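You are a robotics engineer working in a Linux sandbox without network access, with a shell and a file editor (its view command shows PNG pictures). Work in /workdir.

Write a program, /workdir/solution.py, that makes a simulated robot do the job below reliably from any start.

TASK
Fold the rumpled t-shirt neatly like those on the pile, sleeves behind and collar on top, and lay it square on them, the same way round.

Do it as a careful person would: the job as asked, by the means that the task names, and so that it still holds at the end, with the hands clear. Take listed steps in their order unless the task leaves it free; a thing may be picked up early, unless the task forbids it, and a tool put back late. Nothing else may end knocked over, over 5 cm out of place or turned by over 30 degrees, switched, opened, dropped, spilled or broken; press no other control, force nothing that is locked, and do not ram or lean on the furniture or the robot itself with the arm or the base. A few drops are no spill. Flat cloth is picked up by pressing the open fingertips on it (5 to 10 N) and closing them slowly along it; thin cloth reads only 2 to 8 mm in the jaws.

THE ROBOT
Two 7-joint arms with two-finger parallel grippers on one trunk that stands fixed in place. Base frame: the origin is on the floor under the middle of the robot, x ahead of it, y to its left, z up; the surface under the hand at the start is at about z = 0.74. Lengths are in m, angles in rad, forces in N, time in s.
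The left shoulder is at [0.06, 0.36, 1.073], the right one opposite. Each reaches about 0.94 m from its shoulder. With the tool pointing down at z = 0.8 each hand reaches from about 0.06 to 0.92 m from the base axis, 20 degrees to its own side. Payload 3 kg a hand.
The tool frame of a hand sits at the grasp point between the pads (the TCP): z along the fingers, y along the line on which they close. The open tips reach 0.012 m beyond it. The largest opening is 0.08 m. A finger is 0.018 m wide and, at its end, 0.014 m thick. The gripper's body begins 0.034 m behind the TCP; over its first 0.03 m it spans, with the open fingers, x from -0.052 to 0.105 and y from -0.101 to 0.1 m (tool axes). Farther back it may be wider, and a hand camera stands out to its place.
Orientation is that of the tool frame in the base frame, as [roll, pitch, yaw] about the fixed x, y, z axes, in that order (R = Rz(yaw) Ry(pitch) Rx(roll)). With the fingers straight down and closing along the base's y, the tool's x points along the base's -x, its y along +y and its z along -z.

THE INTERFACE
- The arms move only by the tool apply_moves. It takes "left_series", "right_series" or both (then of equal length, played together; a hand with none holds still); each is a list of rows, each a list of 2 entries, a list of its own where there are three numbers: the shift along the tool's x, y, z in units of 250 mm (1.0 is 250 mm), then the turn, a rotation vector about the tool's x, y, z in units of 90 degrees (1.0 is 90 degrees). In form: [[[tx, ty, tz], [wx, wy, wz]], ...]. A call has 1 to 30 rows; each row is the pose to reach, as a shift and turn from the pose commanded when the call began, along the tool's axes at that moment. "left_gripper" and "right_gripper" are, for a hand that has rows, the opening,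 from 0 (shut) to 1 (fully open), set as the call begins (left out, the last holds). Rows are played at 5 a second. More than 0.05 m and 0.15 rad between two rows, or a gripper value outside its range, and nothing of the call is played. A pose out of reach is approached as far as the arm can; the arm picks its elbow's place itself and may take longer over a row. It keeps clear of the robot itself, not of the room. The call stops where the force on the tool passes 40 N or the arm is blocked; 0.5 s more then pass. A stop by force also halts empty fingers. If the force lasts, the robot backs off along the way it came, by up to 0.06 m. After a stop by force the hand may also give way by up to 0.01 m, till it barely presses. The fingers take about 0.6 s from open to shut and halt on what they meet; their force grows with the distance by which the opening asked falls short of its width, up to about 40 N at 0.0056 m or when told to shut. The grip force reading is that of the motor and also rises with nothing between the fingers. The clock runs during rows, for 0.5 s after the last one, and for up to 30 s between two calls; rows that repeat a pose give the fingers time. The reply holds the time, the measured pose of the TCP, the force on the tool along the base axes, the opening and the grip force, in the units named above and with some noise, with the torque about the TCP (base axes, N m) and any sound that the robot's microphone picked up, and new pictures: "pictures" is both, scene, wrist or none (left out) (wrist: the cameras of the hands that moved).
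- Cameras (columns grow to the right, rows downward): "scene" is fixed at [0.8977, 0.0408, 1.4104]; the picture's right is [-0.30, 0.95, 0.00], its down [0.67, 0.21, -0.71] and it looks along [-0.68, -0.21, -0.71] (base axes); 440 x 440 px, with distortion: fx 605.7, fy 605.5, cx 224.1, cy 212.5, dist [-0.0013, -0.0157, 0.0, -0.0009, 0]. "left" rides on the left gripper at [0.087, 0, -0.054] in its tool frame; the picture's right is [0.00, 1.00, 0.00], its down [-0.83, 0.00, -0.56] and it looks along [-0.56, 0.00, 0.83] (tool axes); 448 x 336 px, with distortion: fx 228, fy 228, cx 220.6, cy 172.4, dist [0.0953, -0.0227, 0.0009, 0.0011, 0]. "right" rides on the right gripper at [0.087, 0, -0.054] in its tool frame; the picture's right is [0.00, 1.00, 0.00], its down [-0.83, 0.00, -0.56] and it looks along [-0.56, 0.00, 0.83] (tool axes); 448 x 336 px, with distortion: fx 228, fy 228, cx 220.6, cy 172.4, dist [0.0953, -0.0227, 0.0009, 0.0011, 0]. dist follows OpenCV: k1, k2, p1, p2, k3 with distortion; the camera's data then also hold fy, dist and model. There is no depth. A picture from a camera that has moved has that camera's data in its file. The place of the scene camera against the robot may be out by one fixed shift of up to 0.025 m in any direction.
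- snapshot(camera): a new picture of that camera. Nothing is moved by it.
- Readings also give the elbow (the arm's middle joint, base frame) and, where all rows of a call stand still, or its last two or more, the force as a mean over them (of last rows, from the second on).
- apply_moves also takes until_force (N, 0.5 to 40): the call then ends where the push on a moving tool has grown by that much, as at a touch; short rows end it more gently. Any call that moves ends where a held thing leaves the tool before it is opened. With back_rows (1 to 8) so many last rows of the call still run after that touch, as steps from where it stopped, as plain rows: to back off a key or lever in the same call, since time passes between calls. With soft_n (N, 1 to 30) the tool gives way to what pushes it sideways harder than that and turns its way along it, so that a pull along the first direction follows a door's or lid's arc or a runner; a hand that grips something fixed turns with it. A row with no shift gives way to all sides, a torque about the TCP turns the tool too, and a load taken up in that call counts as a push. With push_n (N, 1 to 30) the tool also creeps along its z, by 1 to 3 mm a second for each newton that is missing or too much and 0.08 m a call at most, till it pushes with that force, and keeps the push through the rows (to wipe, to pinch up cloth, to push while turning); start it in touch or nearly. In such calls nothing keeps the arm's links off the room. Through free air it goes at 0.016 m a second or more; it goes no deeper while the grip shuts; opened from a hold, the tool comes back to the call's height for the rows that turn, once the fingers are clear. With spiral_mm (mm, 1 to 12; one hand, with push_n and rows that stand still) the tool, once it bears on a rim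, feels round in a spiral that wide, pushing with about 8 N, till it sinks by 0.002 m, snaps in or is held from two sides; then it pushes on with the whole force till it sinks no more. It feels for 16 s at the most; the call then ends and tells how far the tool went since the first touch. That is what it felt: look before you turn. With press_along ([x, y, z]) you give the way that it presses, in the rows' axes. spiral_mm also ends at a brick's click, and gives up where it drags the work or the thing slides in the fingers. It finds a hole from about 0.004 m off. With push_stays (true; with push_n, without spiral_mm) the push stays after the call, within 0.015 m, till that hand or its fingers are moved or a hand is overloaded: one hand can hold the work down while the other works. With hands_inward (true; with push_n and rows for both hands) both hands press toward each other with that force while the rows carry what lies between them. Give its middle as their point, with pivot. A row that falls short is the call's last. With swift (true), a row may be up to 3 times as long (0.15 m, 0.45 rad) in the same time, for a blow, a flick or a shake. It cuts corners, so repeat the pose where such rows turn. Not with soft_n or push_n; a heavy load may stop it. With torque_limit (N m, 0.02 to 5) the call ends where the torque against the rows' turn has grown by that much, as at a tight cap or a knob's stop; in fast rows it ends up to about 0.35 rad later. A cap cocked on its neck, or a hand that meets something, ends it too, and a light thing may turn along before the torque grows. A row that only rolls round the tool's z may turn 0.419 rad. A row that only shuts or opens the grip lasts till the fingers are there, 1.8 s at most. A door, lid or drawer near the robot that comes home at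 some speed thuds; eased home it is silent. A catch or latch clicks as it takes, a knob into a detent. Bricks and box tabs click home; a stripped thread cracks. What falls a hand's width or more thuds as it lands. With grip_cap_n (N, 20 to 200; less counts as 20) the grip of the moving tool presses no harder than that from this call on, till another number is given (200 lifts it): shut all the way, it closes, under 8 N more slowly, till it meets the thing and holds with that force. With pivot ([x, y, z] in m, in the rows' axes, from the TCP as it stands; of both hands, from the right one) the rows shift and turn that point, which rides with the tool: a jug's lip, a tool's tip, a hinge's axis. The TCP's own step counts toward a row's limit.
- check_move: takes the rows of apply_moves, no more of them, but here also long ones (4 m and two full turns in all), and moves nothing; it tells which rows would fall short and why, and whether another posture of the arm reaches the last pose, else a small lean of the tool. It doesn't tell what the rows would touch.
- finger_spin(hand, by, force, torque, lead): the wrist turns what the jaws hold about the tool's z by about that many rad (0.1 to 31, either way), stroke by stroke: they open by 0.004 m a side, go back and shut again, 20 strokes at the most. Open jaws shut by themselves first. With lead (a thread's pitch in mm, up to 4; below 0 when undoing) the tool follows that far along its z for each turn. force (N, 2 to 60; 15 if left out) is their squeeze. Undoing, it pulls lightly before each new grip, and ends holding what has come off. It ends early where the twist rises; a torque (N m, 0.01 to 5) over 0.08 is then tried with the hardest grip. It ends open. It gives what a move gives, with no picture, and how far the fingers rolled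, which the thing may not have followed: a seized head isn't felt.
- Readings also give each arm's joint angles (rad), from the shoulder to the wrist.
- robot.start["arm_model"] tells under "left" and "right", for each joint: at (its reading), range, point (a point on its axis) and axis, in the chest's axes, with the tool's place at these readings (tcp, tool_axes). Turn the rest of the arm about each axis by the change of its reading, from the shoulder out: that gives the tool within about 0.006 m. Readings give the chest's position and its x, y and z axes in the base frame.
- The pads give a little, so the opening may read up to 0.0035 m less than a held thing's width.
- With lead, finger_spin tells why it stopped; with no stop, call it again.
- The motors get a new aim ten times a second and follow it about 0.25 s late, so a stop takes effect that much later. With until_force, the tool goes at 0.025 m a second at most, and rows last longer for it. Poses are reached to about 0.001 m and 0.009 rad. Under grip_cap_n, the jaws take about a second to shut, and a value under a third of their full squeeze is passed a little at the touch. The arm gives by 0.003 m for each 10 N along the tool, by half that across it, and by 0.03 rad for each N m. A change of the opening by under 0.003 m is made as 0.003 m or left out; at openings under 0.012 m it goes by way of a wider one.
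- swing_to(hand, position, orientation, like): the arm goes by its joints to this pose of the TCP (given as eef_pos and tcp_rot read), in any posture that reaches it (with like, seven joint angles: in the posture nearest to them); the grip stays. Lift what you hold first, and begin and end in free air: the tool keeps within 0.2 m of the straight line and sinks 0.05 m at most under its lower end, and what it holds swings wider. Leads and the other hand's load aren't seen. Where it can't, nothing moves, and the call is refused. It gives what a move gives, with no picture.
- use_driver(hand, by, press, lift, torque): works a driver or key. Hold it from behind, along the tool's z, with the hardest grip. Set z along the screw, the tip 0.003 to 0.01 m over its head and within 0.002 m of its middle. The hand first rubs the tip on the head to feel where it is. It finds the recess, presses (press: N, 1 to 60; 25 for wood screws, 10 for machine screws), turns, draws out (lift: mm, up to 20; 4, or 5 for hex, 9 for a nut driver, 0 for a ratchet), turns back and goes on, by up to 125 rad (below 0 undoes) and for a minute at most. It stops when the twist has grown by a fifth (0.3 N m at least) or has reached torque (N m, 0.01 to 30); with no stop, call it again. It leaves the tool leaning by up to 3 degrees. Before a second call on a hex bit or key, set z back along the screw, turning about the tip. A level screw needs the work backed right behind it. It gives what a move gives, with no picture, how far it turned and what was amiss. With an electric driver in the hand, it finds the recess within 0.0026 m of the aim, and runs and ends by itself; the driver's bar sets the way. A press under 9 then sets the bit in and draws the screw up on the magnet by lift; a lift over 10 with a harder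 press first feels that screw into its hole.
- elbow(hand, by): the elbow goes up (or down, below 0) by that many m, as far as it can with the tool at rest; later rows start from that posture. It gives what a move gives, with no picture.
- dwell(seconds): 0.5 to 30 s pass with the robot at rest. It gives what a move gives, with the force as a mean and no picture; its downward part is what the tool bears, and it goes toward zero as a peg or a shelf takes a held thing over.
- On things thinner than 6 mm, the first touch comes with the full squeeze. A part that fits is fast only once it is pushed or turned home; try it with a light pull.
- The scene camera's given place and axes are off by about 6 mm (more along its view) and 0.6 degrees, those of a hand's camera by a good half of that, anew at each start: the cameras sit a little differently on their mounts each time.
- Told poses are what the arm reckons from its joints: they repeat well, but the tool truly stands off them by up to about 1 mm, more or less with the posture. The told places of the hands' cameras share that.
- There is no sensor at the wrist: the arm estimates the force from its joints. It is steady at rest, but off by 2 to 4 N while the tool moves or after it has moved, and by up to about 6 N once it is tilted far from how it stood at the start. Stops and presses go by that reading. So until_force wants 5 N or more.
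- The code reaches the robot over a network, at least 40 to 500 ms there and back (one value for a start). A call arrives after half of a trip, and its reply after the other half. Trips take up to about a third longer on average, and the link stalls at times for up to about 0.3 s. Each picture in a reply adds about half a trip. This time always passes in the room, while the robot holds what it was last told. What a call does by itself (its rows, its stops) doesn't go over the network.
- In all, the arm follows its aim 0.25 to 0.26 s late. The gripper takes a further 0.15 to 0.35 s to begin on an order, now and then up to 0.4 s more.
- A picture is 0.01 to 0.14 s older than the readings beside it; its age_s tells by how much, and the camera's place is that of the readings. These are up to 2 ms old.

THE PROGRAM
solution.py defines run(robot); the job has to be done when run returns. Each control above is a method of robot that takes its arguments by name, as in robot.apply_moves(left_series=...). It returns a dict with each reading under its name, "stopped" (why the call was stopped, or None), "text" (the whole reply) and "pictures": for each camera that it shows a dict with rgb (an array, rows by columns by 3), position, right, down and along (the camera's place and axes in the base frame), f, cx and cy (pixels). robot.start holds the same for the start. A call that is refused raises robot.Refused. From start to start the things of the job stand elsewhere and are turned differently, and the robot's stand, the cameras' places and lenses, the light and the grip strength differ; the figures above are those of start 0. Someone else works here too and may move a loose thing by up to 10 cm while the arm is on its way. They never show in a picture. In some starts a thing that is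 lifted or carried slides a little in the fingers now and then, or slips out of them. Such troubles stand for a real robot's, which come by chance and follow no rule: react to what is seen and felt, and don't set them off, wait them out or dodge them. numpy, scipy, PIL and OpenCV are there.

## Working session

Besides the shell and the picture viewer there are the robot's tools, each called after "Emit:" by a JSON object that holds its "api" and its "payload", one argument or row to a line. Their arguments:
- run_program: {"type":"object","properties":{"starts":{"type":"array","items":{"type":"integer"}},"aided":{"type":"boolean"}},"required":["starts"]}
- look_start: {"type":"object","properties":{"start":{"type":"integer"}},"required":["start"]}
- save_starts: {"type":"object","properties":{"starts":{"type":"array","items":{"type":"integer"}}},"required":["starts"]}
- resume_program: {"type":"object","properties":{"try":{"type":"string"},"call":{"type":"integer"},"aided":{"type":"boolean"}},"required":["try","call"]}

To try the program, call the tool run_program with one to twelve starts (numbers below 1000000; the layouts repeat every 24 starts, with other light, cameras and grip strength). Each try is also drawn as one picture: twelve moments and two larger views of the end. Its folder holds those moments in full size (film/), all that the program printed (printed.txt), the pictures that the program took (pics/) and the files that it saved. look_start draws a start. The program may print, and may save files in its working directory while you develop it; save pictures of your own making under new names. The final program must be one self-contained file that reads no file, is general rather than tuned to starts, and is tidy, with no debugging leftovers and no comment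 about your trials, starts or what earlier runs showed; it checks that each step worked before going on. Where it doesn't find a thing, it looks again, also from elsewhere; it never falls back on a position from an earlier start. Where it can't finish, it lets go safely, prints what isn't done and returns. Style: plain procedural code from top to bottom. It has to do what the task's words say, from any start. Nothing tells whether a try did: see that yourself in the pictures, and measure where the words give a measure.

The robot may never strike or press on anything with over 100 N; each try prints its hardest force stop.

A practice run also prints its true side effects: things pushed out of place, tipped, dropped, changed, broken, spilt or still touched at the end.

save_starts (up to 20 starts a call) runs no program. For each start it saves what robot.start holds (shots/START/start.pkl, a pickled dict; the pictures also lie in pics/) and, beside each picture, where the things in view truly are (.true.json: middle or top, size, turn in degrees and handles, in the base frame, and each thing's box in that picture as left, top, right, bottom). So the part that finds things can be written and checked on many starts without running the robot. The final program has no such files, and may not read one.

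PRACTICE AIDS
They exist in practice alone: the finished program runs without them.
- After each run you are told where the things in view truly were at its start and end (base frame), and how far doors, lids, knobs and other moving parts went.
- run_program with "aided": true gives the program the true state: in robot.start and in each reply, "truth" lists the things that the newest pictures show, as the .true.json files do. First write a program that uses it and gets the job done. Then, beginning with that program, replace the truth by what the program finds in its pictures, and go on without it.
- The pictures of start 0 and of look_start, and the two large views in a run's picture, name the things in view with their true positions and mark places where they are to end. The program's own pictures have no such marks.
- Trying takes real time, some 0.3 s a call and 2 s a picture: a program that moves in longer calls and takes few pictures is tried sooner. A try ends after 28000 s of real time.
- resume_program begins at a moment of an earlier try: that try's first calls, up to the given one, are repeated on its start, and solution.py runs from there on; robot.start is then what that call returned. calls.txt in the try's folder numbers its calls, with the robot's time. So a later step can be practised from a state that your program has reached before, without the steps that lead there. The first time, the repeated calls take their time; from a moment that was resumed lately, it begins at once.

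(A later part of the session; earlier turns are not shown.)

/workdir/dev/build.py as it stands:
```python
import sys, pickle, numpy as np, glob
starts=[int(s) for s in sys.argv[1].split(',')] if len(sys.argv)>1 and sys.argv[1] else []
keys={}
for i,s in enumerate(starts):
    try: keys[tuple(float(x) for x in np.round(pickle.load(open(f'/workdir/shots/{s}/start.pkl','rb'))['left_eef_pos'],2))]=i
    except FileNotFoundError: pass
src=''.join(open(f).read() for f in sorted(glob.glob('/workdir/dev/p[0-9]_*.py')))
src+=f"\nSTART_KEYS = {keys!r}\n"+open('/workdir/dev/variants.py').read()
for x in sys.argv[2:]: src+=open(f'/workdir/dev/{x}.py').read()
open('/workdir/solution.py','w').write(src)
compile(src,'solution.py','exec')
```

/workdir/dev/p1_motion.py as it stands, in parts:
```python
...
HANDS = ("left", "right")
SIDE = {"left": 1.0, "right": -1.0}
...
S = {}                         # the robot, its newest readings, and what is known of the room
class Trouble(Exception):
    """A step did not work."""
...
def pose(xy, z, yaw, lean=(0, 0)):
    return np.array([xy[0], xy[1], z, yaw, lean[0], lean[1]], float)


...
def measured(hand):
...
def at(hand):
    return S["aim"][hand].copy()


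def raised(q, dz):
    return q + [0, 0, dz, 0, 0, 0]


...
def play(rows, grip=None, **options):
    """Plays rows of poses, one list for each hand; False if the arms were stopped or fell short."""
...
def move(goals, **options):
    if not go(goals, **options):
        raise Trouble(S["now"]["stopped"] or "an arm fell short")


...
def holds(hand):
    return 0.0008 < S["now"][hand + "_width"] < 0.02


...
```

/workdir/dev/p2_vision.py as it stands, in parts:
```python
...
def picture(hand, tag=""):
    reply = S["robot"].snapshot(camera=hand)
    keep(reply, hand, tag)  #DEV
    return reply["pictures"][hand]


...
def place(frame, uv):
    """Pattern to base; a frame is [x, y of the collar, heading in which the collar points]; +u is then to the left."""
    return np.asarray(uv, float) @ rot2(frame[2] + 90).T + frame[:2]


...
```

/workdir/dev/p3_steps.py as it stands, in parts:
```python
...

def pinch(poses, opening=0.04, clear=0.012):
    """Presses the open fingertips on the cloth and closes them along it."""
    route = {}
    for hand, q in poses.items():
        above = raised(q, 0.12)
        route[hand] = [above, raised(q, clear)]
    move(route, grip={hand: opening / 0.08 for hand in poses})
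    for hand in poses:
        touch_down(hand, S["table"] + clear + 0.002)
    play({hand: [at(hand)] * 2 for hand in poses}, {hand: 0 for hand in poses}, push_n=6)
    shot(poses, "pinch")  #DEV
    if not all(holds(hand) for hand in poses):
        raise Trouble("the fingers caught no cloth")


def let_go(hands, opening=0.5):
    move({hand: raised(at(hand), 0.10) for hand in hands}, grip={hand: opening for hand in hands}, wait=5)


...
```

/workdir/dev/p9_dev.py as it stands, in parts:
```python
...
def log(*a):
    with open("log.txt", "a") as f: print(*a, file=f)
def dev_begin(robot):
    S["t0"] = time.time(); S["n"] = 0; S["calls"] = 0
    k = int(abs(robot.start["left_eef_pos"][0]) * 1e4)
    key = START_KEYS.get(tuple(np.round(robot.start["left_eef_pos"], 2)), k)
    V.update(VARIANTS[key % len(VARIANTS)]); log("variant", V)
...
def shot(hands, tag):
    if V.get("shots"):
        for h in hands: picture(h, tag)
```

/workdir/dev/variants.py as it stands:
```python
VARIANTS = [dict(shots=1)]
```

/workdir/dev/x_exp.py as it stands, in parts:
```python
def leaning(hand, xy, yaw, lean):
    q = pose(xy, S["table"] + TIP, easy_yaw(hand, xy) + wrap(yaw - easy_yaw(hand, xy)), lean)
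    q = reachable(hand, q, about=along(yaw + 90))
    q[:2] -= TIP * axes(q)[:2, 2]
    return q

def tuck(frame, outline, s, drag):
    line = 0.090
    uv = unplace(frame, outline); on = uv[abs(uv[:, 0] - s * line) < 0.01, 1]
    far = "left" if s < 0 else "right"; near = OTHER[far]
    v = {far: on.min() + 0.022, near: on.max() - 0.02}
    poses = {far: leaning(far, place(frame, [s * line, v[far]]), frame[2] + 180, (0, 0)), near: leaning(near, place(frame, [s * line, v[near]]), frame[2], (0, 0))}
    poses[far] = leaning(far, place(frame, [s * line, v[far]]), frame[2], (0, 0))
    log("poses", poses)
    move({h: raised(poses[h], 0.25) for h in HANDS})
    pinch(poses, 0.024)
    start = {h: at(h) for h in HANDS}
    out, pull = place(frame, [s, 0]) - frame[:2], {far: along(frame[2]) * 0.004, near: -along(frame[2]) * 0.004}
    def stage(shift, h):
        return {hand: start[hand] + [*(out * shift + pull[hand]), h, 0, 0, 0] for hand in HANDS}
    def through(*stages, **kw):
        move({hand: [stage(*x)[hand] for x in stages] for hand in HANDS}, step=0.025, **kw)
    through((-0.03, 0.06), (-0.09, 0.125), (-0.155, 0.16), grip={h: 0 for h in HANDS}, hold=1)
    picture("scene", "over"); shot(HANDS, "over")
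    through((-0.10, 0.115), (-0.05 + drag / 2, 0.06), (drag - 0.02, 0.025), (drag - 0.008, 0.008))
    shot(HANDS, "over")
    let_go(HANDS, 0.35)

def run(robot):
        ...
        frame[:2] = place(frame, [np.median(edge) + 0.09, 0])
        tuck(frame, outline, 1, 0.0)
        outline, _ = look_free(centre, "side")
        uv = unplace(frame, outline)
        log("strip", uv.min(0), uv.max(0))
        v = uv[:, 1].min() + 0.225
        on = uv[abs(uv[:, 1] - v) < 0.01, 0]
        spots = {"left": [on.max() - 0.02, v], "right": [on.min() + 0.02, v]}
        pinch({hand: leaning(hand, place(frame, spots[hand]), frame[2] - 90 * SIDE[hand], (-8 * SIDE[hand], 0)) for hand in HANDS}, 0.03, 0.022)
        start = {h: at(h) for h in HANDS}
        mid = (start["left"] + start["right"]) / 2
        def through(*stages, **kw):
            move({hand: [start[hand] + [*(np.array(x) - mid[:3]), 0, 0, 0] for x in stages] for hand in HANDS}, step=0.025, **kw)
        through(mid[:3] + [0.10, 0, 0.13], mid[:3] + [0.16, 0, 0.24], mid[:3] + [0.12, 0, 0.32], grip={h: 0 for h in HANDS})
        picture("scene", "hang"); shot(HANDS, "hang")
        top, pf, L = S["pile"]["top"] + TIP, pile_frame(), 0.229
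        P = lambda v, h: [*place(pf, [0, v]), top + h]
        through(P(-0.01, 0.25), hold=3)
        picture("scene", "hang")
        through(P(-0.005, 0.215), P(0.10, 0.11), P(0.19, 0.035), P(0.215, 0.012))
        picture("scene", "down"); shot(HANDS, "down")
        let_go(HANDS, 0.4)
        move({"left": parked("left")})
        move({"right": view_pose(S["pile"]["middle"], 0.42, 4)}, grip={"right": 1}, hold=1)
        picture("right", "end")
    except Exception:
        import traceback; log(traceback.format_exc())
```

Emit:
{"api": "resume_program", "payload": {
  "try": "008_start3",
  "call": 75,
  "aided": true
}}

```text
start 3: the program ran to its end; ended at 260 s after 26 calls; force stops 0; side effects: party tee is still touched; picture: runs/011_start3/film.png
truly, at the start (base frame, m): teal t-shirt middle [0.593, 0.082, 0.77], its own corners (two of the hem, then the upper outer ends) [[0.561, 0.1, 0.741], [0.581, 0.155, 0.742], [0.556, 0.122, 0.763], [0.626, 0.075, 0.741]], the middle of its top edge [0.638, 0.138, 0.743], 21% lying open; folded teal t-shirt middle [0.487, -0.342, 0.792], turned -90.0 degrees; folded teal t-shirt middle [0.5, -0.343, 0.771], turned -89.0 degrees; folded teal t-shirt middle [0.491, -0.34, 0.75], turned -91.0 degrees
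truly, at the end (base frame, m): teal t-shirt middle [0.623, 0.016, 0.747], its own corners (two of the hem, then the upper outer ends) [[0.397, -0.052, 0.742], [0.405, 0.104, 0.75], [0.726, 0.205, 0.75], [0.711, -0.017, 0.741]], the middle of its top edge [0.814, -0.018, 0.742], 71% lying open
```

```bash
cd /workdir; cut -c1-250 runs/011_start3/log.txt | grep -v " pic "; python3 dev/show.py 011 '.' 5 230
```

```text
variant {'shots': 1}
#1 look<look_free t=212.0/5 | l [0.509, 0.018, 1.219] [0, 0, 20] F[-1.7, -0.7, 1.5] w=0.0801 g=0.0 | r [0.361, -0.441, 1.141] [45, 0, 0] F[0.5, 1.0, 1.8] w=0.0399 g=0.0
fit {'frame': array([ 0.828, -0.003, -0.55 ]), 'score': np.float64(0.72), 'outside': np.float64(0.012), 'cover': np.float64(0.953)}
poses {'left': array([  0.75868209,  -0.09185163,   0.752     ,  -0.5502729 ,
        -0.24970208, -25.99880091]), 'right': array([ 0.41409176, -0.08854206,  0.752     , -0.5502729 ,  0.        ,
        0.        ])}
#3 tuck t=216.3/11 | l [0.76, -0.092, 1.0] [-1, 0, -26] F[-1.2, -0.8, -0.3] w=0.0801 g=0.0 | r [0.414, -0.089, 1.002] [0, 0, 0] F[-0.3, 0.0, -0.8] w=0.0399 g=0.1
#4 pinch<tuck t=219.6/20 | l [0.76, -0.092, 0.762] [-1, 0, -26] F[-1.0, -0.2, 0.0] w=0.0238 g=0.2 | r [0.413, -0.09, 0.764] [-1, 0, 0] F[0.0, 0.8, 0.4] w=0.0238 g=0.1
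#5 touch_down<pinch t=221.4/31 | l [0.76, -0.091, 0.757] [-1, 0, -26] F[-1.6, 0.1, 1.0] w=0.0238 g=0.0 touched
#6 touch_down<pinch t=223.2/43 | r [0.413, -0.089, 0.755] [0, 0, 0] F[-0.4, 1.5, 1.3] w=0.0238 g=0.0 touched
#7 pinch<tuck t=225.4/60 | l [0.762, -0.091, 0.756] [-1, 0, -26] F[-2.9, 1.3, 4.9] w=0.0018 g=42.9 | r [0.414, -0.089, 0.755] [-1, 0, 0] F[0.1, 1.4, 5.8] w=0.0018 g=43.0
#10 through<tuck t=230.2/99 | l [0.768, 0.064, 0.913] [-1, 0, -26] F[-2.7, -1.3, -0.2] w=0.0018 g=42.2 | r [0.411, 0.066, 0.912] [-1, 0, 0] F[1.1, -0.3, -0.6] w=0.0018 g=43.8
#14 through<tuck t=235.6/136 | l [0.767, -0.113, 0.762] [0, -3, -31] F[-2.5, -0.3, -0.2] w=0.0018 g=43.3 | r [0.409, -0.112, 0.761] [-1, 0, 0] F[0.3, 0.8, 1.6] w=0.0018 g=43.0
#17 let_go<tuck t=240.3/166 | l [0.766, -0.113, 0.861] [0, -3, -31] F[-2.0, -1.5, 0.1] w=0.028 g=0.1 | r [0.409, -0.111, 0.861] [-1, 0, 0] F[0.6, -0.3, -0.7] w=0.0276 g=0.1
#18 look<look_free t=244.9/170 | l [0.509, 0.02, 1.216] [0, 0, 20] F[-2.4, 0.2, 1.4] w=0.0801 g=0.1 | r [0.36, -0.439, 1.139] [45, 0, 0] F[1.0, 1.0, -0.3] w=0.0276 g=0.0
edge [-0.112 -0.113 -0.113 -0.113 -0.116 -0.116 -0.119 -0.119]
poses {'right': array([  0.78045433,   0.06329436,   0.752     ,  -0.5502729 ,
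        -0.26890993, -27.99870867]), 'left': array([ 0.42391178,  0.06671873,  0.752     , -0.5502729 ,  0.        ,
        0.        ])}
#20 tuck t=249.9/176 | l [0.424, 0.066, 0.999] [0, 0, 0] F[-1.1, -0.7, 0.2] w=0.0801 g=0.1 | r [0.78, 0.065, 0.998] [0, 0, -27] F[-1.0, 0.7, 0.8] w=0.0276 g=0.1
#21 pinch<tuck t=252.2/181 | r [0.78, 0.063, 0.76] [-1, 0, -28] F[-0.3, -1.6, 0.0] w=0.0238 g=0.0 | l [0.423, 0.066, 0.761] [0, 0, 0] F[-3.3, -1.3, 0.6] w=0.0241 g=0.1
#22 touch_down<pinch t=253.8/194 | r [0.78, 0.063, 0.758] [-1, 0, -28] F[-0.6, -1.3, 1.0] w=0.0238 g=0.0 touched
#23 touch_down<pinch t=255.6/206 | l [0.424, 0.066, 0.754] [0, 0, 0] F[-3.0, 0.2, 3.5] w=0.0241 g=0.9 touched
#24 pinch<tuck t=258.2/224 | r [0.782, 0.064, 0.758] [-1, 0, -28] F[-2.4, -1.8, 5.3] w=0.0 g=33.0 | l [0.424, 0.066, 0.754] [0, 0, 0] F[-2.5, -0.7, 7.1] w=0.0 g=30.9
Traceback (most recent call last):
  File "solution.py", line 692, in run
    tuck(frame, outline, 1, 0.0)
    ~~~~^^^^^^^^^^^^^^^^^^^^^^^^
  File "solution.py", line 663, in tuck
    pinch(poses, 0.024)
    ~~~~~^^^^^^^^^^^^^^
  File "solution.py", line 415, in pinch
    raise Trouble("the fingers caught no cloth")
<run_path>.Trouble: the fingers caught no cloth
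```

View /workdir/tmp/m.png

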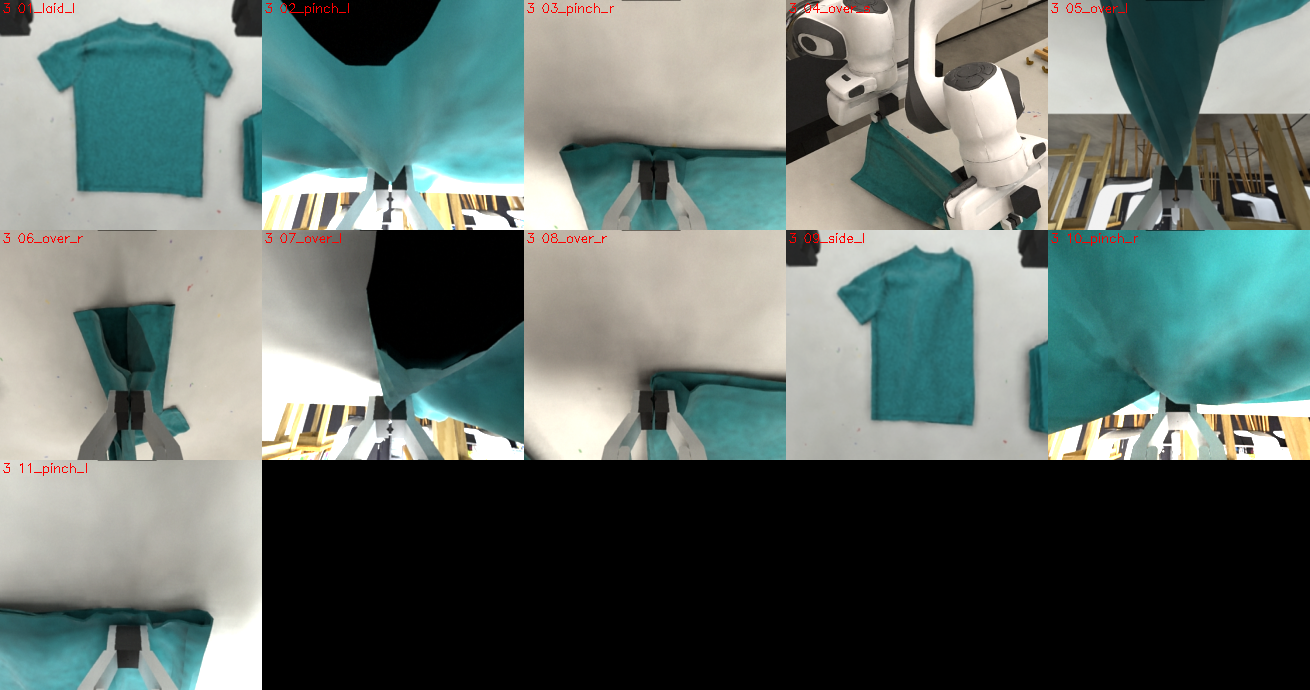

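```bash
cd /workdir; cat > dev/x_pinch.py <<'E'

def run(robot):
    S.update(robot=robot, now=robot.start, table=0.74)
    S["aim"] = {hand: measured(hand) for hand in HANDS}
    dev_begin(robot)
    S["pile"] = dict(middle=np.array([0.487, -0.342]), angle=0.0, width=0.189, length=0.229, top=0.803); S["near"] = 0.265
    S["bench"] = np.array([0.805, 0.02, 0.0])
    frame = np.array([0.828, -0.003, -0.55])
    try:
        tests = [(0.40, 0.024, 7, None), (0.33, 0.024, 7, 40), (0.26, 0.016, 7, 40), (0.19, 0.024, 10, 40), (0.12, 0.034, 7, 40), (0.365, 0.034, 7, 200), (0.295, 0.024, 4, 200), (0.225, 0.016, 10, 200)]
        for k, (v, opening, force, cap) in enumerate(tests):
            u = 0.12 if k < 5 else 0.075
            log("TEST", v, opening, force, cap)
            poses = {h: pose(place(frame, [SIDE[h] * u, v]), 0.762, -90 * SIDE[h], (-5 * SIDE[h], 0)) for h in HANDS}
            move({h: [raised(q, 0.04), q] for h, q in poses.items()}, grip={h: opening / 0.08 for h in HANDS})
            play({h: [raised(at(h), -0.005)] * 4 for h in HANDS}, push_n=force)
            log(S["now"]["text"][-300:] if k == 0 else "")
            play({h: [at(h)] * 2 for h in HANDS}, {h: 0 for h in HANDS}, push_n=force, **({"grip_cap_n": cap} if cap else {}))
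            log(S["now"]["text"][-300:] if k == 0 else "")
            move({h: raised(at(h), 0.03) for h in HANDS})
            shot(HANDS, "pinch")
            move({h: raised(at(h), 0.0) for h in HANDS}, grip={h: 0.3 for h in HANDS}, wait=2)
    except Exception:
        import traceback; log(traceback.format_exc())
E
python3 dev/build.py "" x_pinch
```

```text
(no output)
```

Emit:
{"api": "resume_program", "payload": {
  "try": "008_start3",
  "call": 75,
  "aided": true
}}

```text
start 3: the program ran to its end; ended at 306 s after 53 calls; force stops 0; side effects: party tee is still touched; picture: runs/012_start3/film.png
truly, at the start (base frame, m): teal t-shirt middle [0.593, 0.082, 0.77], its own corners (two of the hem, then the upper outer ends) [[0.561, 0.1, 0.741], [0.581, 0.155, 0.742], [0.556, 0.122, 0.763], [0.626, 0.075, 0.741]], the middle of its top edge [0.638, 0.138, 0.743], 21% lying open; folded teal t-shirt middle [0.487, -0.342, 0.792], turned -90.0 degrees; folded teal t-shirt middle [0.5, -0.343, 0.771], turned -89.0 degrees; folded teal t-shirt middle [0.491, -0.34, 0.75], turned -91.0 degrees
truly, at the end (base frame, m): teal t-shirt middle [0.604, -0.001, 0.747], its own corners (two of the hem, then the upper outer ends) [[0.398, -0.149, 0.742], [0.411, 0.125, 0.748], [0.712, 0.232, 0.749], [0.682, -0.216, 0.741]], the middle of its top edge [0.778, -0.005, 0.742], 82% lying open
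```

```bash
cd /workdir; cut -c1-250 runs/012_start3/log.txt | grep -v " pic " | sed -E 's/\[-?[0-9]+, -?[0-9]+, -?[0-9]+\] //g'; python3 dev/show.py 012 '.' 4 200
```

```text
variant {'shots': 1}
TEST 0.4 0.024 7 None
#1  t=211.2/7 | l [0.43, 0.12, 0.762] F[-1.9, -0.6, -0.6] w=0.0241 g=0.0 | r [0.427, -0.121, 0.762] F[1.1, 1.2, -0.9] w=0.0238 g=0.0
#2 _run_code<_run_module_as_main t=213.0/14 | l [0.431, 0.119, 0.755] F[-4.5, -0.2, 8.2] w=0.0241 g=0.7 | r [0.427, -0.12, 0.756] F[-0.4, 1.4, 4.8] w=0.0238 g=0.0
682, 0.157, -0.538]
right_elbow: [0.2749, -0.325, 1.3161]
left joints allow a turn about the tool's z of: [3.491, -4.014]
right joints allow a turn about the tool's z of: [4.014, -3.491]
chest position: [-0.0003, -0.0001, 1.0729]
chest axes: [[1.0, 0.0, 0.0002], [0.0, 1.0, 0.0], [-0.0002, 0.0, 1.0]]
#3 _run_code<_run_module_as_main t=215.6/27 | l [0.431, 0.119, 0.755] F[-3.7, -2.0, 7.8] w=0.001 g=42.3 | r [0.427, -0.12, 0.755] F[0.8, 1.1, 8.2] w=0.0018 g=43.6
691, 0.148, -0.527]
right_elbow: [0.274, -0.3229, 1.3161]
left joints allow a turn about the tool's z of: [3.491, -4.014]
right joints allow a turn about the tool's z of: [4.014, -3.491]
chest position: [-0.0003, -0.0001, 1.0729]
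chest axes: [[1.0, 0.0, 0.0002], [0.0, 1.0, 0.0], [-0.0002, 0.0, 1.0]]
#4  t=217.0/35 | l [0.43, 0.119, 0.782] F[-2.1, -1.0, 0.1] w=0.001 g=42.7 | r [0.427, -0.121, 0.782] F[0.6, 0.9, -0.5] w=0.0018 g=43.1
#7  t=220.4/54 | l [0.43, 0.12, 0.782] F[-1.9, -0.8, 0.2] w=0.0241 g=0.0 | r [0.427, -0.121, 0.782] F[0.4, 1.0, -0.4] w=0.0238 g=0.1
TEST 0.33 0.024 7 40
#8  t=222.8/61 | l [0.498, 0.12, 0.76] F[-0.6, -1.5, 0.9] w=0.0241 g=0.1 | r [0.495, -0.12, 0.759] F[1.3, 0.2, -0.3] w=0.0238 g=0.1
#9 _run_code<_run_module_as_main t=224.6/72 | l [0.498, 0.12, 0.755] F[-2.3, -0.6, 5.1] w=0.0241 g=0.1 | r [0.496, -0.12, 0.755] F[-1.9, -1.3, 10.4] w=0.0234 g=0.1

#10 _run_code<_run_module_as_main t=227.1/93 | l [0.498, 0.12, 0.755] F[-2.8, -0.4, 7.8] w=0.0021 g=43.3 | r [0.496, -0.12, 0.755] F[2.0, -0.7, 7.0] w=0.0014 g=43.0

#11  t=228.6/106 | l [0.498, 0.121, 0.782] F[-1.1, -0.1, -0.7] w=0.0021 g=43.1 | r [0.496, -0.119, 0.783] F[1.2, 1.2, -0.9] w=0.0014 g=42.7
#14  t=232.2/138 | l [0.498, 0.121, 0.782] F[-1.2, 0.0, -0.6] w=0.0241 g=0.1 | r [0.496, -0.119, 0.783] F[1.0, 1.2, -0.8] w=0.0245 g=0.1
TEST 0.26 0.016 7 40
#15  t=233.8/141 | l [0.569, 0.119, 0.76] F[-2.7, 0.1, -0.4] w=0.0161 g=0.1 | r [0.566, -0.12, 0.76] F[-0.3, -1.5, -0.2] w=0.0164 g=0.1
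#16 _run_code<_run_module_as_main t=235.7/152 | l [0.569, 0.12, 0.754] F[-2.8, -0.4, 5.9] w=0.0161 g=0.4 | r [0.566, -0.12, 0.755] F[0.9, -0.7, 5.7] w=0.0164 g=0.3

#17 _run_code<_run_module_as_main t=241.9/187 | l [0.569, 0.12, 0.754] F[-2.8, -0.3, 7.1] w=0.0 g=17.4 | r [0.566, -0.12, 0.755] F[-1.4, 0.0, 8.2] w=0.0018 g=28.5

#18  t=243.2/196 | l [0.569, 0.12, 0.78] F[-1.4, -1.3, -1.0] w=0.0 g=18.1 | r [0.566, -0.12, 0.781] F[0.8, -0.6, -0.5] w=0.0018 g=28.4
#21  t=246.6/213 | l [0.569, 0.12, 0.78] F[-1.5, -0.9, -0.6] w=0.0241 g=0.1 | r [0.566, -0.12, 0.782] F[0.9, -0.7, 0.4] w=0.0234 g=0.0
TEST 0.19 0.024 10 40
#22  t=248.4/217 | l [0.639, 0.119, 0.758] F[-2.8, -1.6, 0.9] w=0.0241 g=0.0 | r [0.636, -0.122, 0.758] F[2.0, -1.0, 1.0] w=0.0234 g=0.1
#23 _run_code<_run_module_as_main t=250.2/227 | l [0.639, 0.119, 0.754] F[-2.0, -0.8, 9.0] w=0.0241 g=0.1 | r [0.637, -0.122, 0.755] F[1.2, -1.5, 9.3] w=0.0234 g=0.0

#24 _run_code<_run_module_as_main t=252.7/241 | l [0.639, 0.118, 0.754] F[-2.5, -2.0, 9.8] w=0.0018 g=43.1 | r [0.637, -0.121, 0.755] F[-0.9, 0.1, 10.4] w=0.0018 g=42.8

#25  t=254.0/252 | l [0.638, 0.119, 0.779] F[-1.8, -0.6, 0.4] w=0.0018 g=42.6 | r [0.636, -0.121, 0.781] F[0.8, -0.5, 0.9] w=0.0018 g=42.9
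#28  t=257.7/278 | l [0.638, 0.119, 0.779] F[-1.9, -0.3, 0.3] w=0.0238 g=0.1 | r [0.636, -0.121, 0.781] F[0.8, -0.7, 0.6] w=0.0238 g=0.0
TEST 0.12 0.034 7 40
#29  t=259.5/284 | l [0.709, 0.118, 0.757] F[-2.2, -0.3, -0.7] w=0.0339 g=0.2 | r [0.706, -0.122, 0.757] F[1.3, -0.3, 1.5] w=0.0339 g=0.0
#30 _run_code<_run_module_as_main t=261.3/293 | l [0.708, 0.118, 0.754] F[-3.7, 1.2, 7.6] w=0.0339 g=0.3 | r [0.706, -0.121, 0.755] F[0.6, 0.3, 6.6] w=0.0336 g=0.0

#31 _run_code<_run_module_as_main t=263.1/304 | l [0.708, 0.118, 0.754] F[-3.3, 0.8, 7.4] w=0.0032 g=42.4 | r [0.706, -0.121, 0.756] F[1.9, -0.5, 5.8] w=0.0035 g=43.0

#32  t=264.4/311 | l [0.708, 0.118, 0.781] F[-2.6, -1.2, 0.7] w=0.0032 g=43.7 | r [0.706, -0.122, 0.783] F[0.1, 0.6, 1.0] w=0.0035 g=43.0
#35  t=267.9/328 | l [0.708, 0.118, 0.781] F[-2.5, -1.3, 0.3] w=0.0241 g=0.0 | r [0.706, -0.121, 0.783] F[0.2, 0.3, 0.8] w=0.0245 g=0.1
TEST 0.365 0.034 7 200
#36  t=270.5/339 | l [0.463, 0.077, 0.76] F[-1.9, -1.4, -0.5] w=0.0343 g=0.0 | r [0.462, -0.075, 0.761] F[1.6, -0.3, 0.3] w=0.0347 g=0.0
#37 _run_code<_run_module_as_main t=273.1/352 | l [0.464, 0.076, 0.754] F[-1.7, -0.7, 6.2] w=0.0343 g=0.1 | r [0.462, -0.074, 0.756] F[-0.1, -0.6, 6.4] w=0.0333 g=0.4

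#38 _run_code<_run_module_as_main t=279.3/390 | l [0.464, 0.076, 0.755] F[-1.9, -1.6, 6.2] w=0.0032 g=43.3 | r [0.462, -0.074, 0.756] F[-0.9, -1.2, 7.2] w=0.0053 g=5.1

#39  t=280.6/398 | l [0.463, 0.077, 0.781] F[-2.5, -1.7, 1.4] w=0.0032 g=43.2 | r [0.462, -0.075, 0.783] F[-0.4, 0.9, -0.1] w=0.0049 g=4.6
#42  t=284.1/416 | l [0.463, 0.077, 0.782] F[-2.1, -1.2, 1.9] w=0.0241 g=0.2 | r [0.462, -0.075, 0.783] F[-0.6, 1.0, 0.4] w=0.0241 g=0.0
TEST 0.295 0.024 4 200
#43  t=285.8/420 | l [0.533, 0.076, 0.76] F[-1.8, -1.2, -0.3] w=0.0241 g=0.0 | r [0.532, -0.076, 0.76] F[0.4, 0.3, 0.4] w=0.0241 g=0.0
#44 _run_code<_run_module_as_main t=287.7/428 | l [0.533, 0.076, 0.755] F[-3.1, -0.9, 4.8] w=0.0241 g=0.0 | r [0.532, -0.075, 0.756] F[-1.5, 0.0, 3.8] w=0.0241 g=0.0

#45 _run_code<_run_module_as_main t=290.0/444 | l [0.533, 0.075, 0.755] F[-1.2, -1.8, 4.4] w=0.0014 g=42.7 | r [0.532, -0.075, 0.756] F[1.4, 0.9, 3.5] w=0.0018 g=42.7

#46  t=291.3/451 | l [0.533, 0.076, 0.782] F[-2.5, -0.6, -0.8] w=0.0014 g=43.5 | r [0.532, -0.075, 0.782] F[0.2, 0.3, -0.5] w=0.0018 g=43.0
#49  t=294.8/471 | l [0.533, 0.076, 0.783] F[-2.1, 0.0, -0.8] w=0.0245 g=0.1 | r [0.532, -0.075, 0.783] F[0.1, 0.5, -0.2] w=0.0238 g=0.0
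TEST 0.225 0.016 10 200
#50  t=296.9/476 | l [0.604, 0.074, 0.76] F[-2.0, -1.4, 1.5] w=0.0164 g=0.2 | r [0.602, -0.076, 0.759] F[-0.2, 1.0, -0.5] w=0.0157 g=0.0
#51 _run_code<_run_module_as_main t=298.7/485 | l [0.603, 0.074, 0.754] F[-5.7, -0.2, 11.1] w=0.0164 g=0.0 | r [0.602, -0.075, 0.755] F[1.3, -0.3, 8.2] w=0.0157 g=0.1

#52 _run_code<_run_module_as_main t=304.8/523 | l [0.604, 0.074, 0.754] F[-4.5, -1.1, 12.7] w=0.001 g=3.0 | r [0.602, -0.074, 0.755] F[0.6, -1.2, 9.0] w=0.0018 g=34.0

#53  t=306.2/534 | l [0.603, 0.074, 0.78] F[-1.5, -1.5, 0.5] w=0.0003 g=0.2 | r [0.601, -0.075, 0.78] F[0.4, -0.4, -0.2] w=0.0014 g=34.8 SHORT stopped in row 1 (left hand): the held thing left the tool; the commanded pose is n
Traceback (most recent call last):
  File "solution.py", line 666, in run
    move({h: raised(at(h), 0.03) for h in HANDS})
    ~~~~^^^^^^^^^^^^^^^^^^^^^^^^^^^^^^^^^^^^^^^^^
  File "solution.py", line 139, in move
    raise Trouble(S["now"]["stopped"] or "an arm fell short")
<run_path>.Trouble: stopped in row 1 (left hand): the held thing left the tool; the commanded pose is now the measured one
```

View /workdir/tmp/m.png

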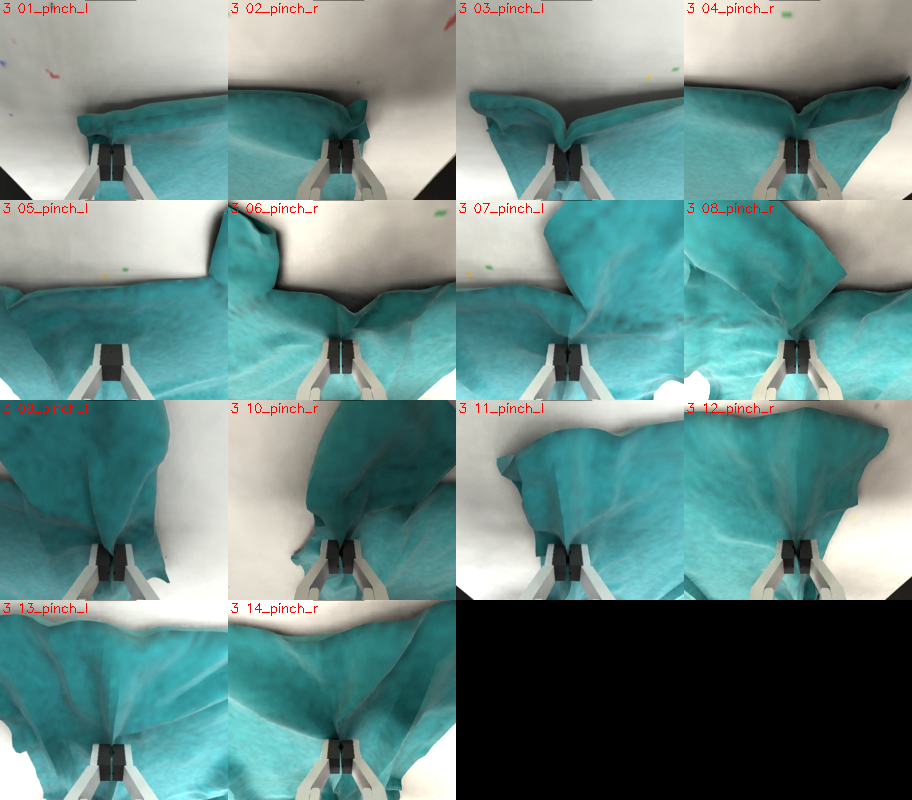

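```bash
cd /workdir; python3 - <<'E'
p='/workdir/dev/p3_steps.py'; s=open(p).read()
a=s.index('def pinch(poses'); b=s.index('def let_go')
s=s[:a]+'''def pinch(poses, opening=0.036, clear=0.010):
    """Presses the open fingertips on the cloth and closes them along it."""
    move({hand: [raised(q, 0.08), raised(q, clear)] for hand, q in poses.items()}, grip={hand: opening / 0.08 for hand in poses})
    play({hand: [raised(at(hand), -0.005)] * 4 for hand in poses}, push_n=7)
    play({hand: [at(hand)] * 2 for hand in poses}, {hand: 0 for hand in poses}, push_n=7)
    if any(S["now"][hand + "_grasp_force"] < 25 for hand in poses):
        play({hand: [raised(at(hand), 0.003)] * 3 for hand in poses}, {hand: 0 for hand in poses})
    shot(poses, "pinch")  #DEV
    if not all(holds(hand) for hand in poses):
        raise Trouble("the fingers caught no cloth")


'''+s[b:]
open(p,'w').write(s)
p='/workdir/dev/x_exp.py'; s=open(p).read()
s=s.replace('''    poses[far] = leaning(far, place(frame, [s * line, v[far]]), frame[2], (0, 0))\n''','')
s=s.replace('pinch(poses, 0.024)','pinch(poses)').replace('}, 0.03, 0.022)','}, 0.04, 0.012)')
s=s.replace('(drag - 0.02, 0.025), (drag - 0.008, 0.008))','(drag - 0.024, 0.025), (drag - 0.012, 0.008))').replace('(-0.155, 0.16)','(-0.15, 0.155)').replace('let_go(HANDS, 0.35)','let_go(HANDS, 0.4)')
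s=s.replace('''    picture("scene", "over"); shot(HANDS, "over")''','''    shot([near], "over")''').replace('''    shot(HANDS, "over")
    let_go''','''    let_go''')
open(p,'w').write(s)
E
sed -i 's/^    shot(poses, "pinch")  #DEV/    shot(poses if V.get("pinches") else [], "pinch")  #DEV/' dev/p3_steps.py
python3 dev/build.py "" x_exp
```

```text
(no output)
```

Emit:
{"api": "resume_program", "payload": {
  "try": "008_start3",
  "call": 75,
  "aided": true
}}

```text
start 3: the program ran to its end; ended at 305 s after 33 calls; force stops 0; side effects: party tee is still touched; picture: runs/013_start3/film.png
truly, at the start (base frame, m): teal t-shirt middle [0.593, 0.082, 0.77], its own corners (two of the hem, then the upper outer ends) [[0.561, 0.1, 0.741], [0.581, 0.155, 0.742], [0.556, 0.122, 0.763], [0.626, 0.075, 0.741]], the middle of its top edge [0.638, 0.138, 0.743], 21% lying open; folded teal t-shirt middle [0.487, -0.342, 0.792], turned -90.0 degrees; folded teal t-shirt middle [0.5, -0.343, 0.771], turned -89.0 degrees; folded teal t-shirt middle [0.491, -0.34, 0.75], turned -91.0 degrees
truly, at the end (base frame, m): teal t-shirt middle [0.511, -0.349, 0.819], its own corners (two of the hem, then the upper outer ends) [[0.575, -0.445, 0.751], [0.595, -0.285, 0.808], [0.548, -0.333, 0.815], [0.559, -0.394, 0.816]], the middle of its top edge [0.614, -0.334, 0.78], 30% lying open; folded teal t-shirt middle [0.487, -0.342, 0.792], turned -90.0 degrees; folded teal t-shirt middle [0.5, -0.343, 0.771], turned -89.0 degrees; folded teal t-shirt middle [0.491, -0.34, 0.75], turned -91.0 degrees
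```

```bash
cd /workdir; cut -c1-250 runs/013_start3/log.txt | grep -v " pic "; python3 dev/show.py 013 '.' 5 230
```

```text
variant {'shots': 1}
#1 look<look_free t=212.0/3 | l [0.509, 0.018, 1.219] [0, 0, 20] F[-1.7, -0.7, 1.5] w=0.0801 g=0.0 | r [0.361, -0.441, 1.141] [45, 0, 0] F[0.5, 1.0, 1.8] w=0.0399 g=0.0
fit {'frame': array([ 0.828, -0.003, -0.55 ]), 'score': np.float64(0.72), 'outside': np.float64(0.012), 'cover': np.float64(0.953)}
poses {'left': array([ 7.58682088e-01, -9.18516285e-02,  7.52000000e-01, -1.80550273e+02,
       -2.49702080e-01, -2.59988009e+01]), 'right': array([ 0.41409176, -0.08854206,  0.752     , -0.5502729 ,  0.        ,
        0.        ])}
#3 tuck t=219.2/10 | l [0.76, -0.092, 1.0] [-180, 0, -26] F[-1.2, -0.1, -0.2] w=0.0801 g=0.0 | r [0.414, -0.089, 1.002] [0, 0, 0] F[-0.4, 0.6, 0.7] w=0.0399 g=0.1
#4 pinch<tuck t=221.8/15 | l [0.76, -0.092, 0.761] [-180, 0, -26] F[-1.5, -0.2, 1.4] w=0.0364 g=0.2 | r [0.414, -0.09, 0.762] [0, 0, 0] F[0.4, 0.2, -0.1] w=0.0357 g=0.1
#5 pinch<tuck t=223.7/23 | l [0.762, -0.092, 0.757] [-180, 0, -26] F[-1.7, -1.0, 6.4] w=0.0364 g=0.3 | r [0.414, -0.09, 0.755] [0, 0, 0] F[-1.1, -0.3, 9.3] w=0.0357 g=0.0
#6 pinch<tuck t=226.6/39 | l [0.762, -0.091, 0.757] [-180, 0, -26] F[-1.4, 0.5, 7.4] w=0.0024 g=26.5 | r [0.414, -0.09, 0.755] [0, 0, 0] F[1.0, -0.5, 6.8] w=0.0024 g=41.7
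#7 through<tuck t=229.8/56 | l [0.768, 0.059, 0.907] [-180, 0, -26] F[-2.5, -1.6, 0.0] w=0.0024 g=26.9 | r [0.411, 0.061, 0.907] [0, 0, 0] F[0.8, -0.4, -0.6] w=0.0024 g=41.6
#9 through<tuck t=233.8/79 | l [0.765, -0.11, 0.761] [-180, -2, -29] F[-3.6, 1.3, 0.7] w=0.0024 g=26.1 | r [0.41, -0.108, 0.761] [0, 0, 0] F[-0.2, -0.8, 0.7] w=0.0024 g=41.4
#10 let_go<tuck t=237.0/95 | l [0.766, -0.109, 0.86] [-180, -2, -29] F[-2.5, -0.9, 0.7] w=0.0315 g=0.0 | r [0.41, -0.108, 0.86] [0, 0, 0] F[-0.5, -1.3, 0.4] w=0.0315 g=0.1
#11 look<look_free t=243.9/100 | l [0.511, 0.021, 1.216] [0, 0, 20] F[-2.1, -1.4, 0.6] w=0.0801 g=0.1 | r [0.362, -0.439, 1.139] [45, 0, 0] F[-0.2, -0.3, 0.8] w=0.0315 g=0.1
edge [-0.124 -0.125 -0.123 -0.125 -0.126 -0.126 -0.125 -0.125]
poses {'right': array([ 7.86637895e-01,  5.30632382e-02,  7.52000000e-01,  1.79449727e+02,
       -2.59306006e-01, -2.69987548e+01]), 'left': array([ 0.42590995,  0.0565278 ,  0.752     , -0.5502729 ,  0.        ,
        0.        ])}
#13 tuck t=250.5/106 | l [0.427, 0.058, 0.999] [-1, 0, 0] F[-1.2, 0.0, -0.4] w=0.0801 g=0.1 | r [0.787, 0.053, 0.998] [179, 0, -27] F[-0.8, 0.7, 0.9] w=0.0315 g=0.0
#14 pinch<tuck t=253.5/114 | r [0.786, 0.054, 0.758] [179, 0, -27] F[-0.5, -0.3, 2.4] w=0.0357 g=0.1 | l [0.425, 0.057, 0.759] [-1, 0, 0] F[-2.4, -0.6, 1.7] w=0.0357 g=0.0
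#15 pinch<tuck t=255.3/124 | r [0.786, 0.054, 0.757] [179, 0, -27] F[1.6, 0.3, 6.6] w=0.0357 g=0.3 | l [0.425, 0.058, 0.754] [-1, 0, 0] F[-3.8, -0.3, 5.2] w=0.0357 g=0.0
#16 pinch<tuck t=258.2/141 | r [0.785, 0.054, 0.757] [179, 0, -27] F[0.1, 0.3, 8.4] w=0.0028 g=43.1 | l [0.426, 0.057, 0.754] [-1, 0, 0] F[-0.9, 0.0, 6.6] w=0.0035 g=40.3
#17 through<tuck t=262.1/162 | l [0.421, -0.092, 0.906] [-1, 0, 0] F[-1.9, 0.6, -1.3] w=0.0035 g=41.1 | r [0.788, -0.096, 0.908] [179, 0, -27] F[1.3, -1.2, -0.6] w=0.0028 g=42.5
#19 through<tuck t=265.7/182 | l [0.42, 0.046, 0.76] [-1, 0, 0] F[-1.8, -1.4, 3.5] w=0.0035 g=39.8 | r [0.789, 0.041, 0.761] [180, 0, -27] F[0.1, -2.0, 1.4] w=0.0028 g=43.1
#20 let_go<tuck t=268.9/199 | l [0.422, 0.047, 0.859] [-1, 0, 0] F[-1.8, -0.8, -0.3] w=0.0325 g=0.0 | r [0.789, 0.041, 0.861] [179, 0, -27] F[0.1, 0.0, 0.5] w=0.0318 g=0.1
#21 look<look_free t=274.5/203 | l [0.51, 0.022, 1.216] [0, 0, 20] F[-2.4, 0.2, 0.2] w=0.0801 g=0.0 | r [0.362, -0.44, 1.139] [45, 0, 0] F[2.2, 0.6, -1.6] w=0.0318 g=0.0
strip [-0.10072944 -0.00345703] [0.09210456 0.43552387]
#23 pinch t=279.3/210 | l [0.607, 0.037, 0.76] [-91, -8, 0] F[-1.4, 0.3, 0.6] w=0.0399 g=0.1 | r [0.606, -0.106, 0.76] [89, 8, 0] F[0.3, 0.3, 1.4] w=0.0399 g=0.0
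#24 pinch<_run_code t=281.2/220 | l [0.607, 0.037, 0.756] [-91, -8, 0] F[-2.9, -0.4, 7.2] w=0.0399 g=0.1 | r [0.606, -0.106, 0.758] [89, 8, 0] F[0.1, 0.6, 6.4] w=0.0395 g=0.0
#25 pinch<_run_code t=287.4/256 | l [0.608, 0.037, 0.756] [-90, -8, 0] F[-1.7, -1.0, 7.2] w=0.0063 g=23.3 | r [0.607, -0.106, 0.758] [90, 8, 0] F[-1.0, 0.6, 7.3] w=0.0024 g=14.5
#26 pinch<_run_code t=289.0/266 | l [0.607, 0.037, 0.757] [-90, -8, 0] F[-1.1, -1.5, 4.1] w=0.0063 g=23.6 | r [0.606, -0.107, 0.758] [90, 8, 0] F[-0.1, 1.3, 0.9] w=0.0024 g=13.8
#27 through t=293.6/297 | l [0.728, 0.036, 1.075] [-90, -8, 0] F[-1.3, -1.7, -0.6] w=0.0063 g=22.9 | r [0.726, -0.106, 1.077] [90, 8, 0] F[0.5, -0.1, -0.7] w=0.0024 g=13.7
#31 through t=300.2/335 | l [0.611, -0.271, 1.06] [-91, -19, -10] F[-1.7, -0.5, -1.0] w=0.0059 g=22.6 | r [0.61, -0.412, 1.065] [90, 8, 0] F[1.1, 0.6, 0.8] w=0.0024 g=14.1
#33 through t=304.4/362 | l [0.439, -0.27, 0.87] [-90, -8, 0] F[-1.3, -1.7, -0.2] w=0.0059 g=22.8 | r [0.427, -0.413, 0.865] [90, 8, 0] F[1.4, 1.2, 0.1] w=0.0024 g=14.2 SHORT None want {'left': [0.387, -0.27, 0.826, -90.383, -8.194, -0.036], 'right':
Traceback (most recent call last):
  File "solution.py", line 705, in run
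    through(P(-0.005, 0.215), P(0.10, 0.11), P(0.19, 0.035), P(0.215, 0.012))
    ~~~~~~~^^^^^^^^^^^^^^^^^^^^^^^^^^^^^^^^^^^^^^^^^^^^^^^^^^^^^^^^^^^^^^^^^^
  File "solution.py", line 698, in through
    move({hand: [start[hand] + [*(np.array(x) - mid[:3]), 0, 0, 0] for x in stages] for hand in HANDS}, step=0.025, **kw)
    ~~~~^^^^^^^^^^^^^^^^^^^^^^^^^^^^^^^^^^^^^^^^^^^^^^^^^^^^^^^^^^^^^^^^^^^^^^^^^^^^^^^^^^^^^^^^^^^^^^^^^^^^^^^^^^^^^^^^^
  File "solution.py", line 139, in move
    raise Trouble(S["now"]["stopped"] or "an arm fell short")
<run_path>.Trouble: an arm fell short
```

View /workdir/tmp/m.png

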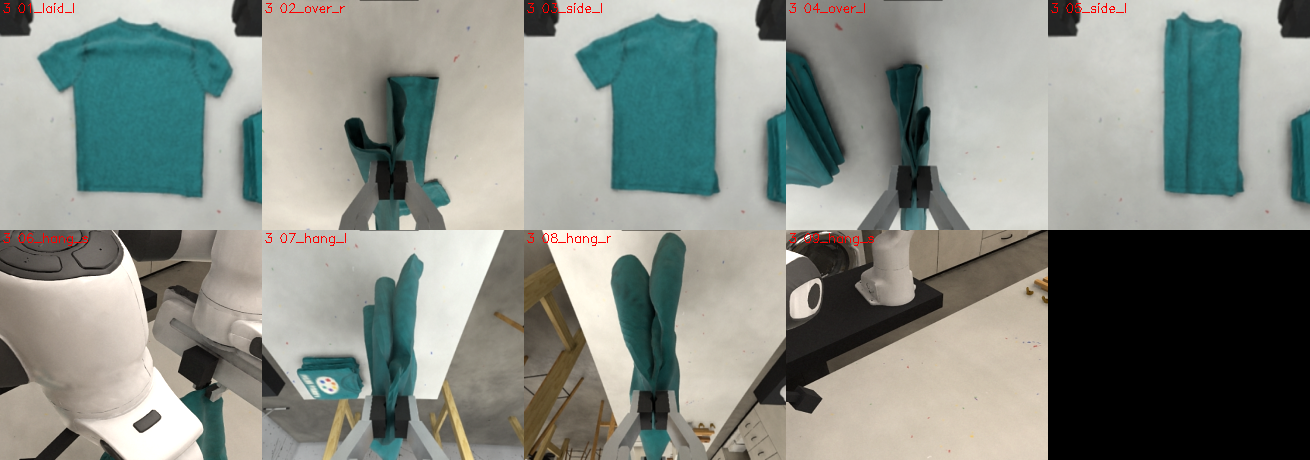

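```bash
cd /workdir; grep SHORT runs/013_start3/log.txt | cut -c200-900; python3 dev/show.py 013 'side' 2 520 3 0.5,0.5; ls runs/013_start3/film | tail -5
```

```text
7, -0.27, 0.826, -90.383, -8.194, -0.036], 'right': [0.386, -0.414, 0.828, 89.602, 8.08, 0.148]} :: : [[1.0, 0.0, 0.0001], [0.0, 1.0, -0.0001], [-0.0001, 0.0001, 1.0]]
07_281s.png
08_294s.png
09_301s.png
10_301s.png
11_305s.png
```

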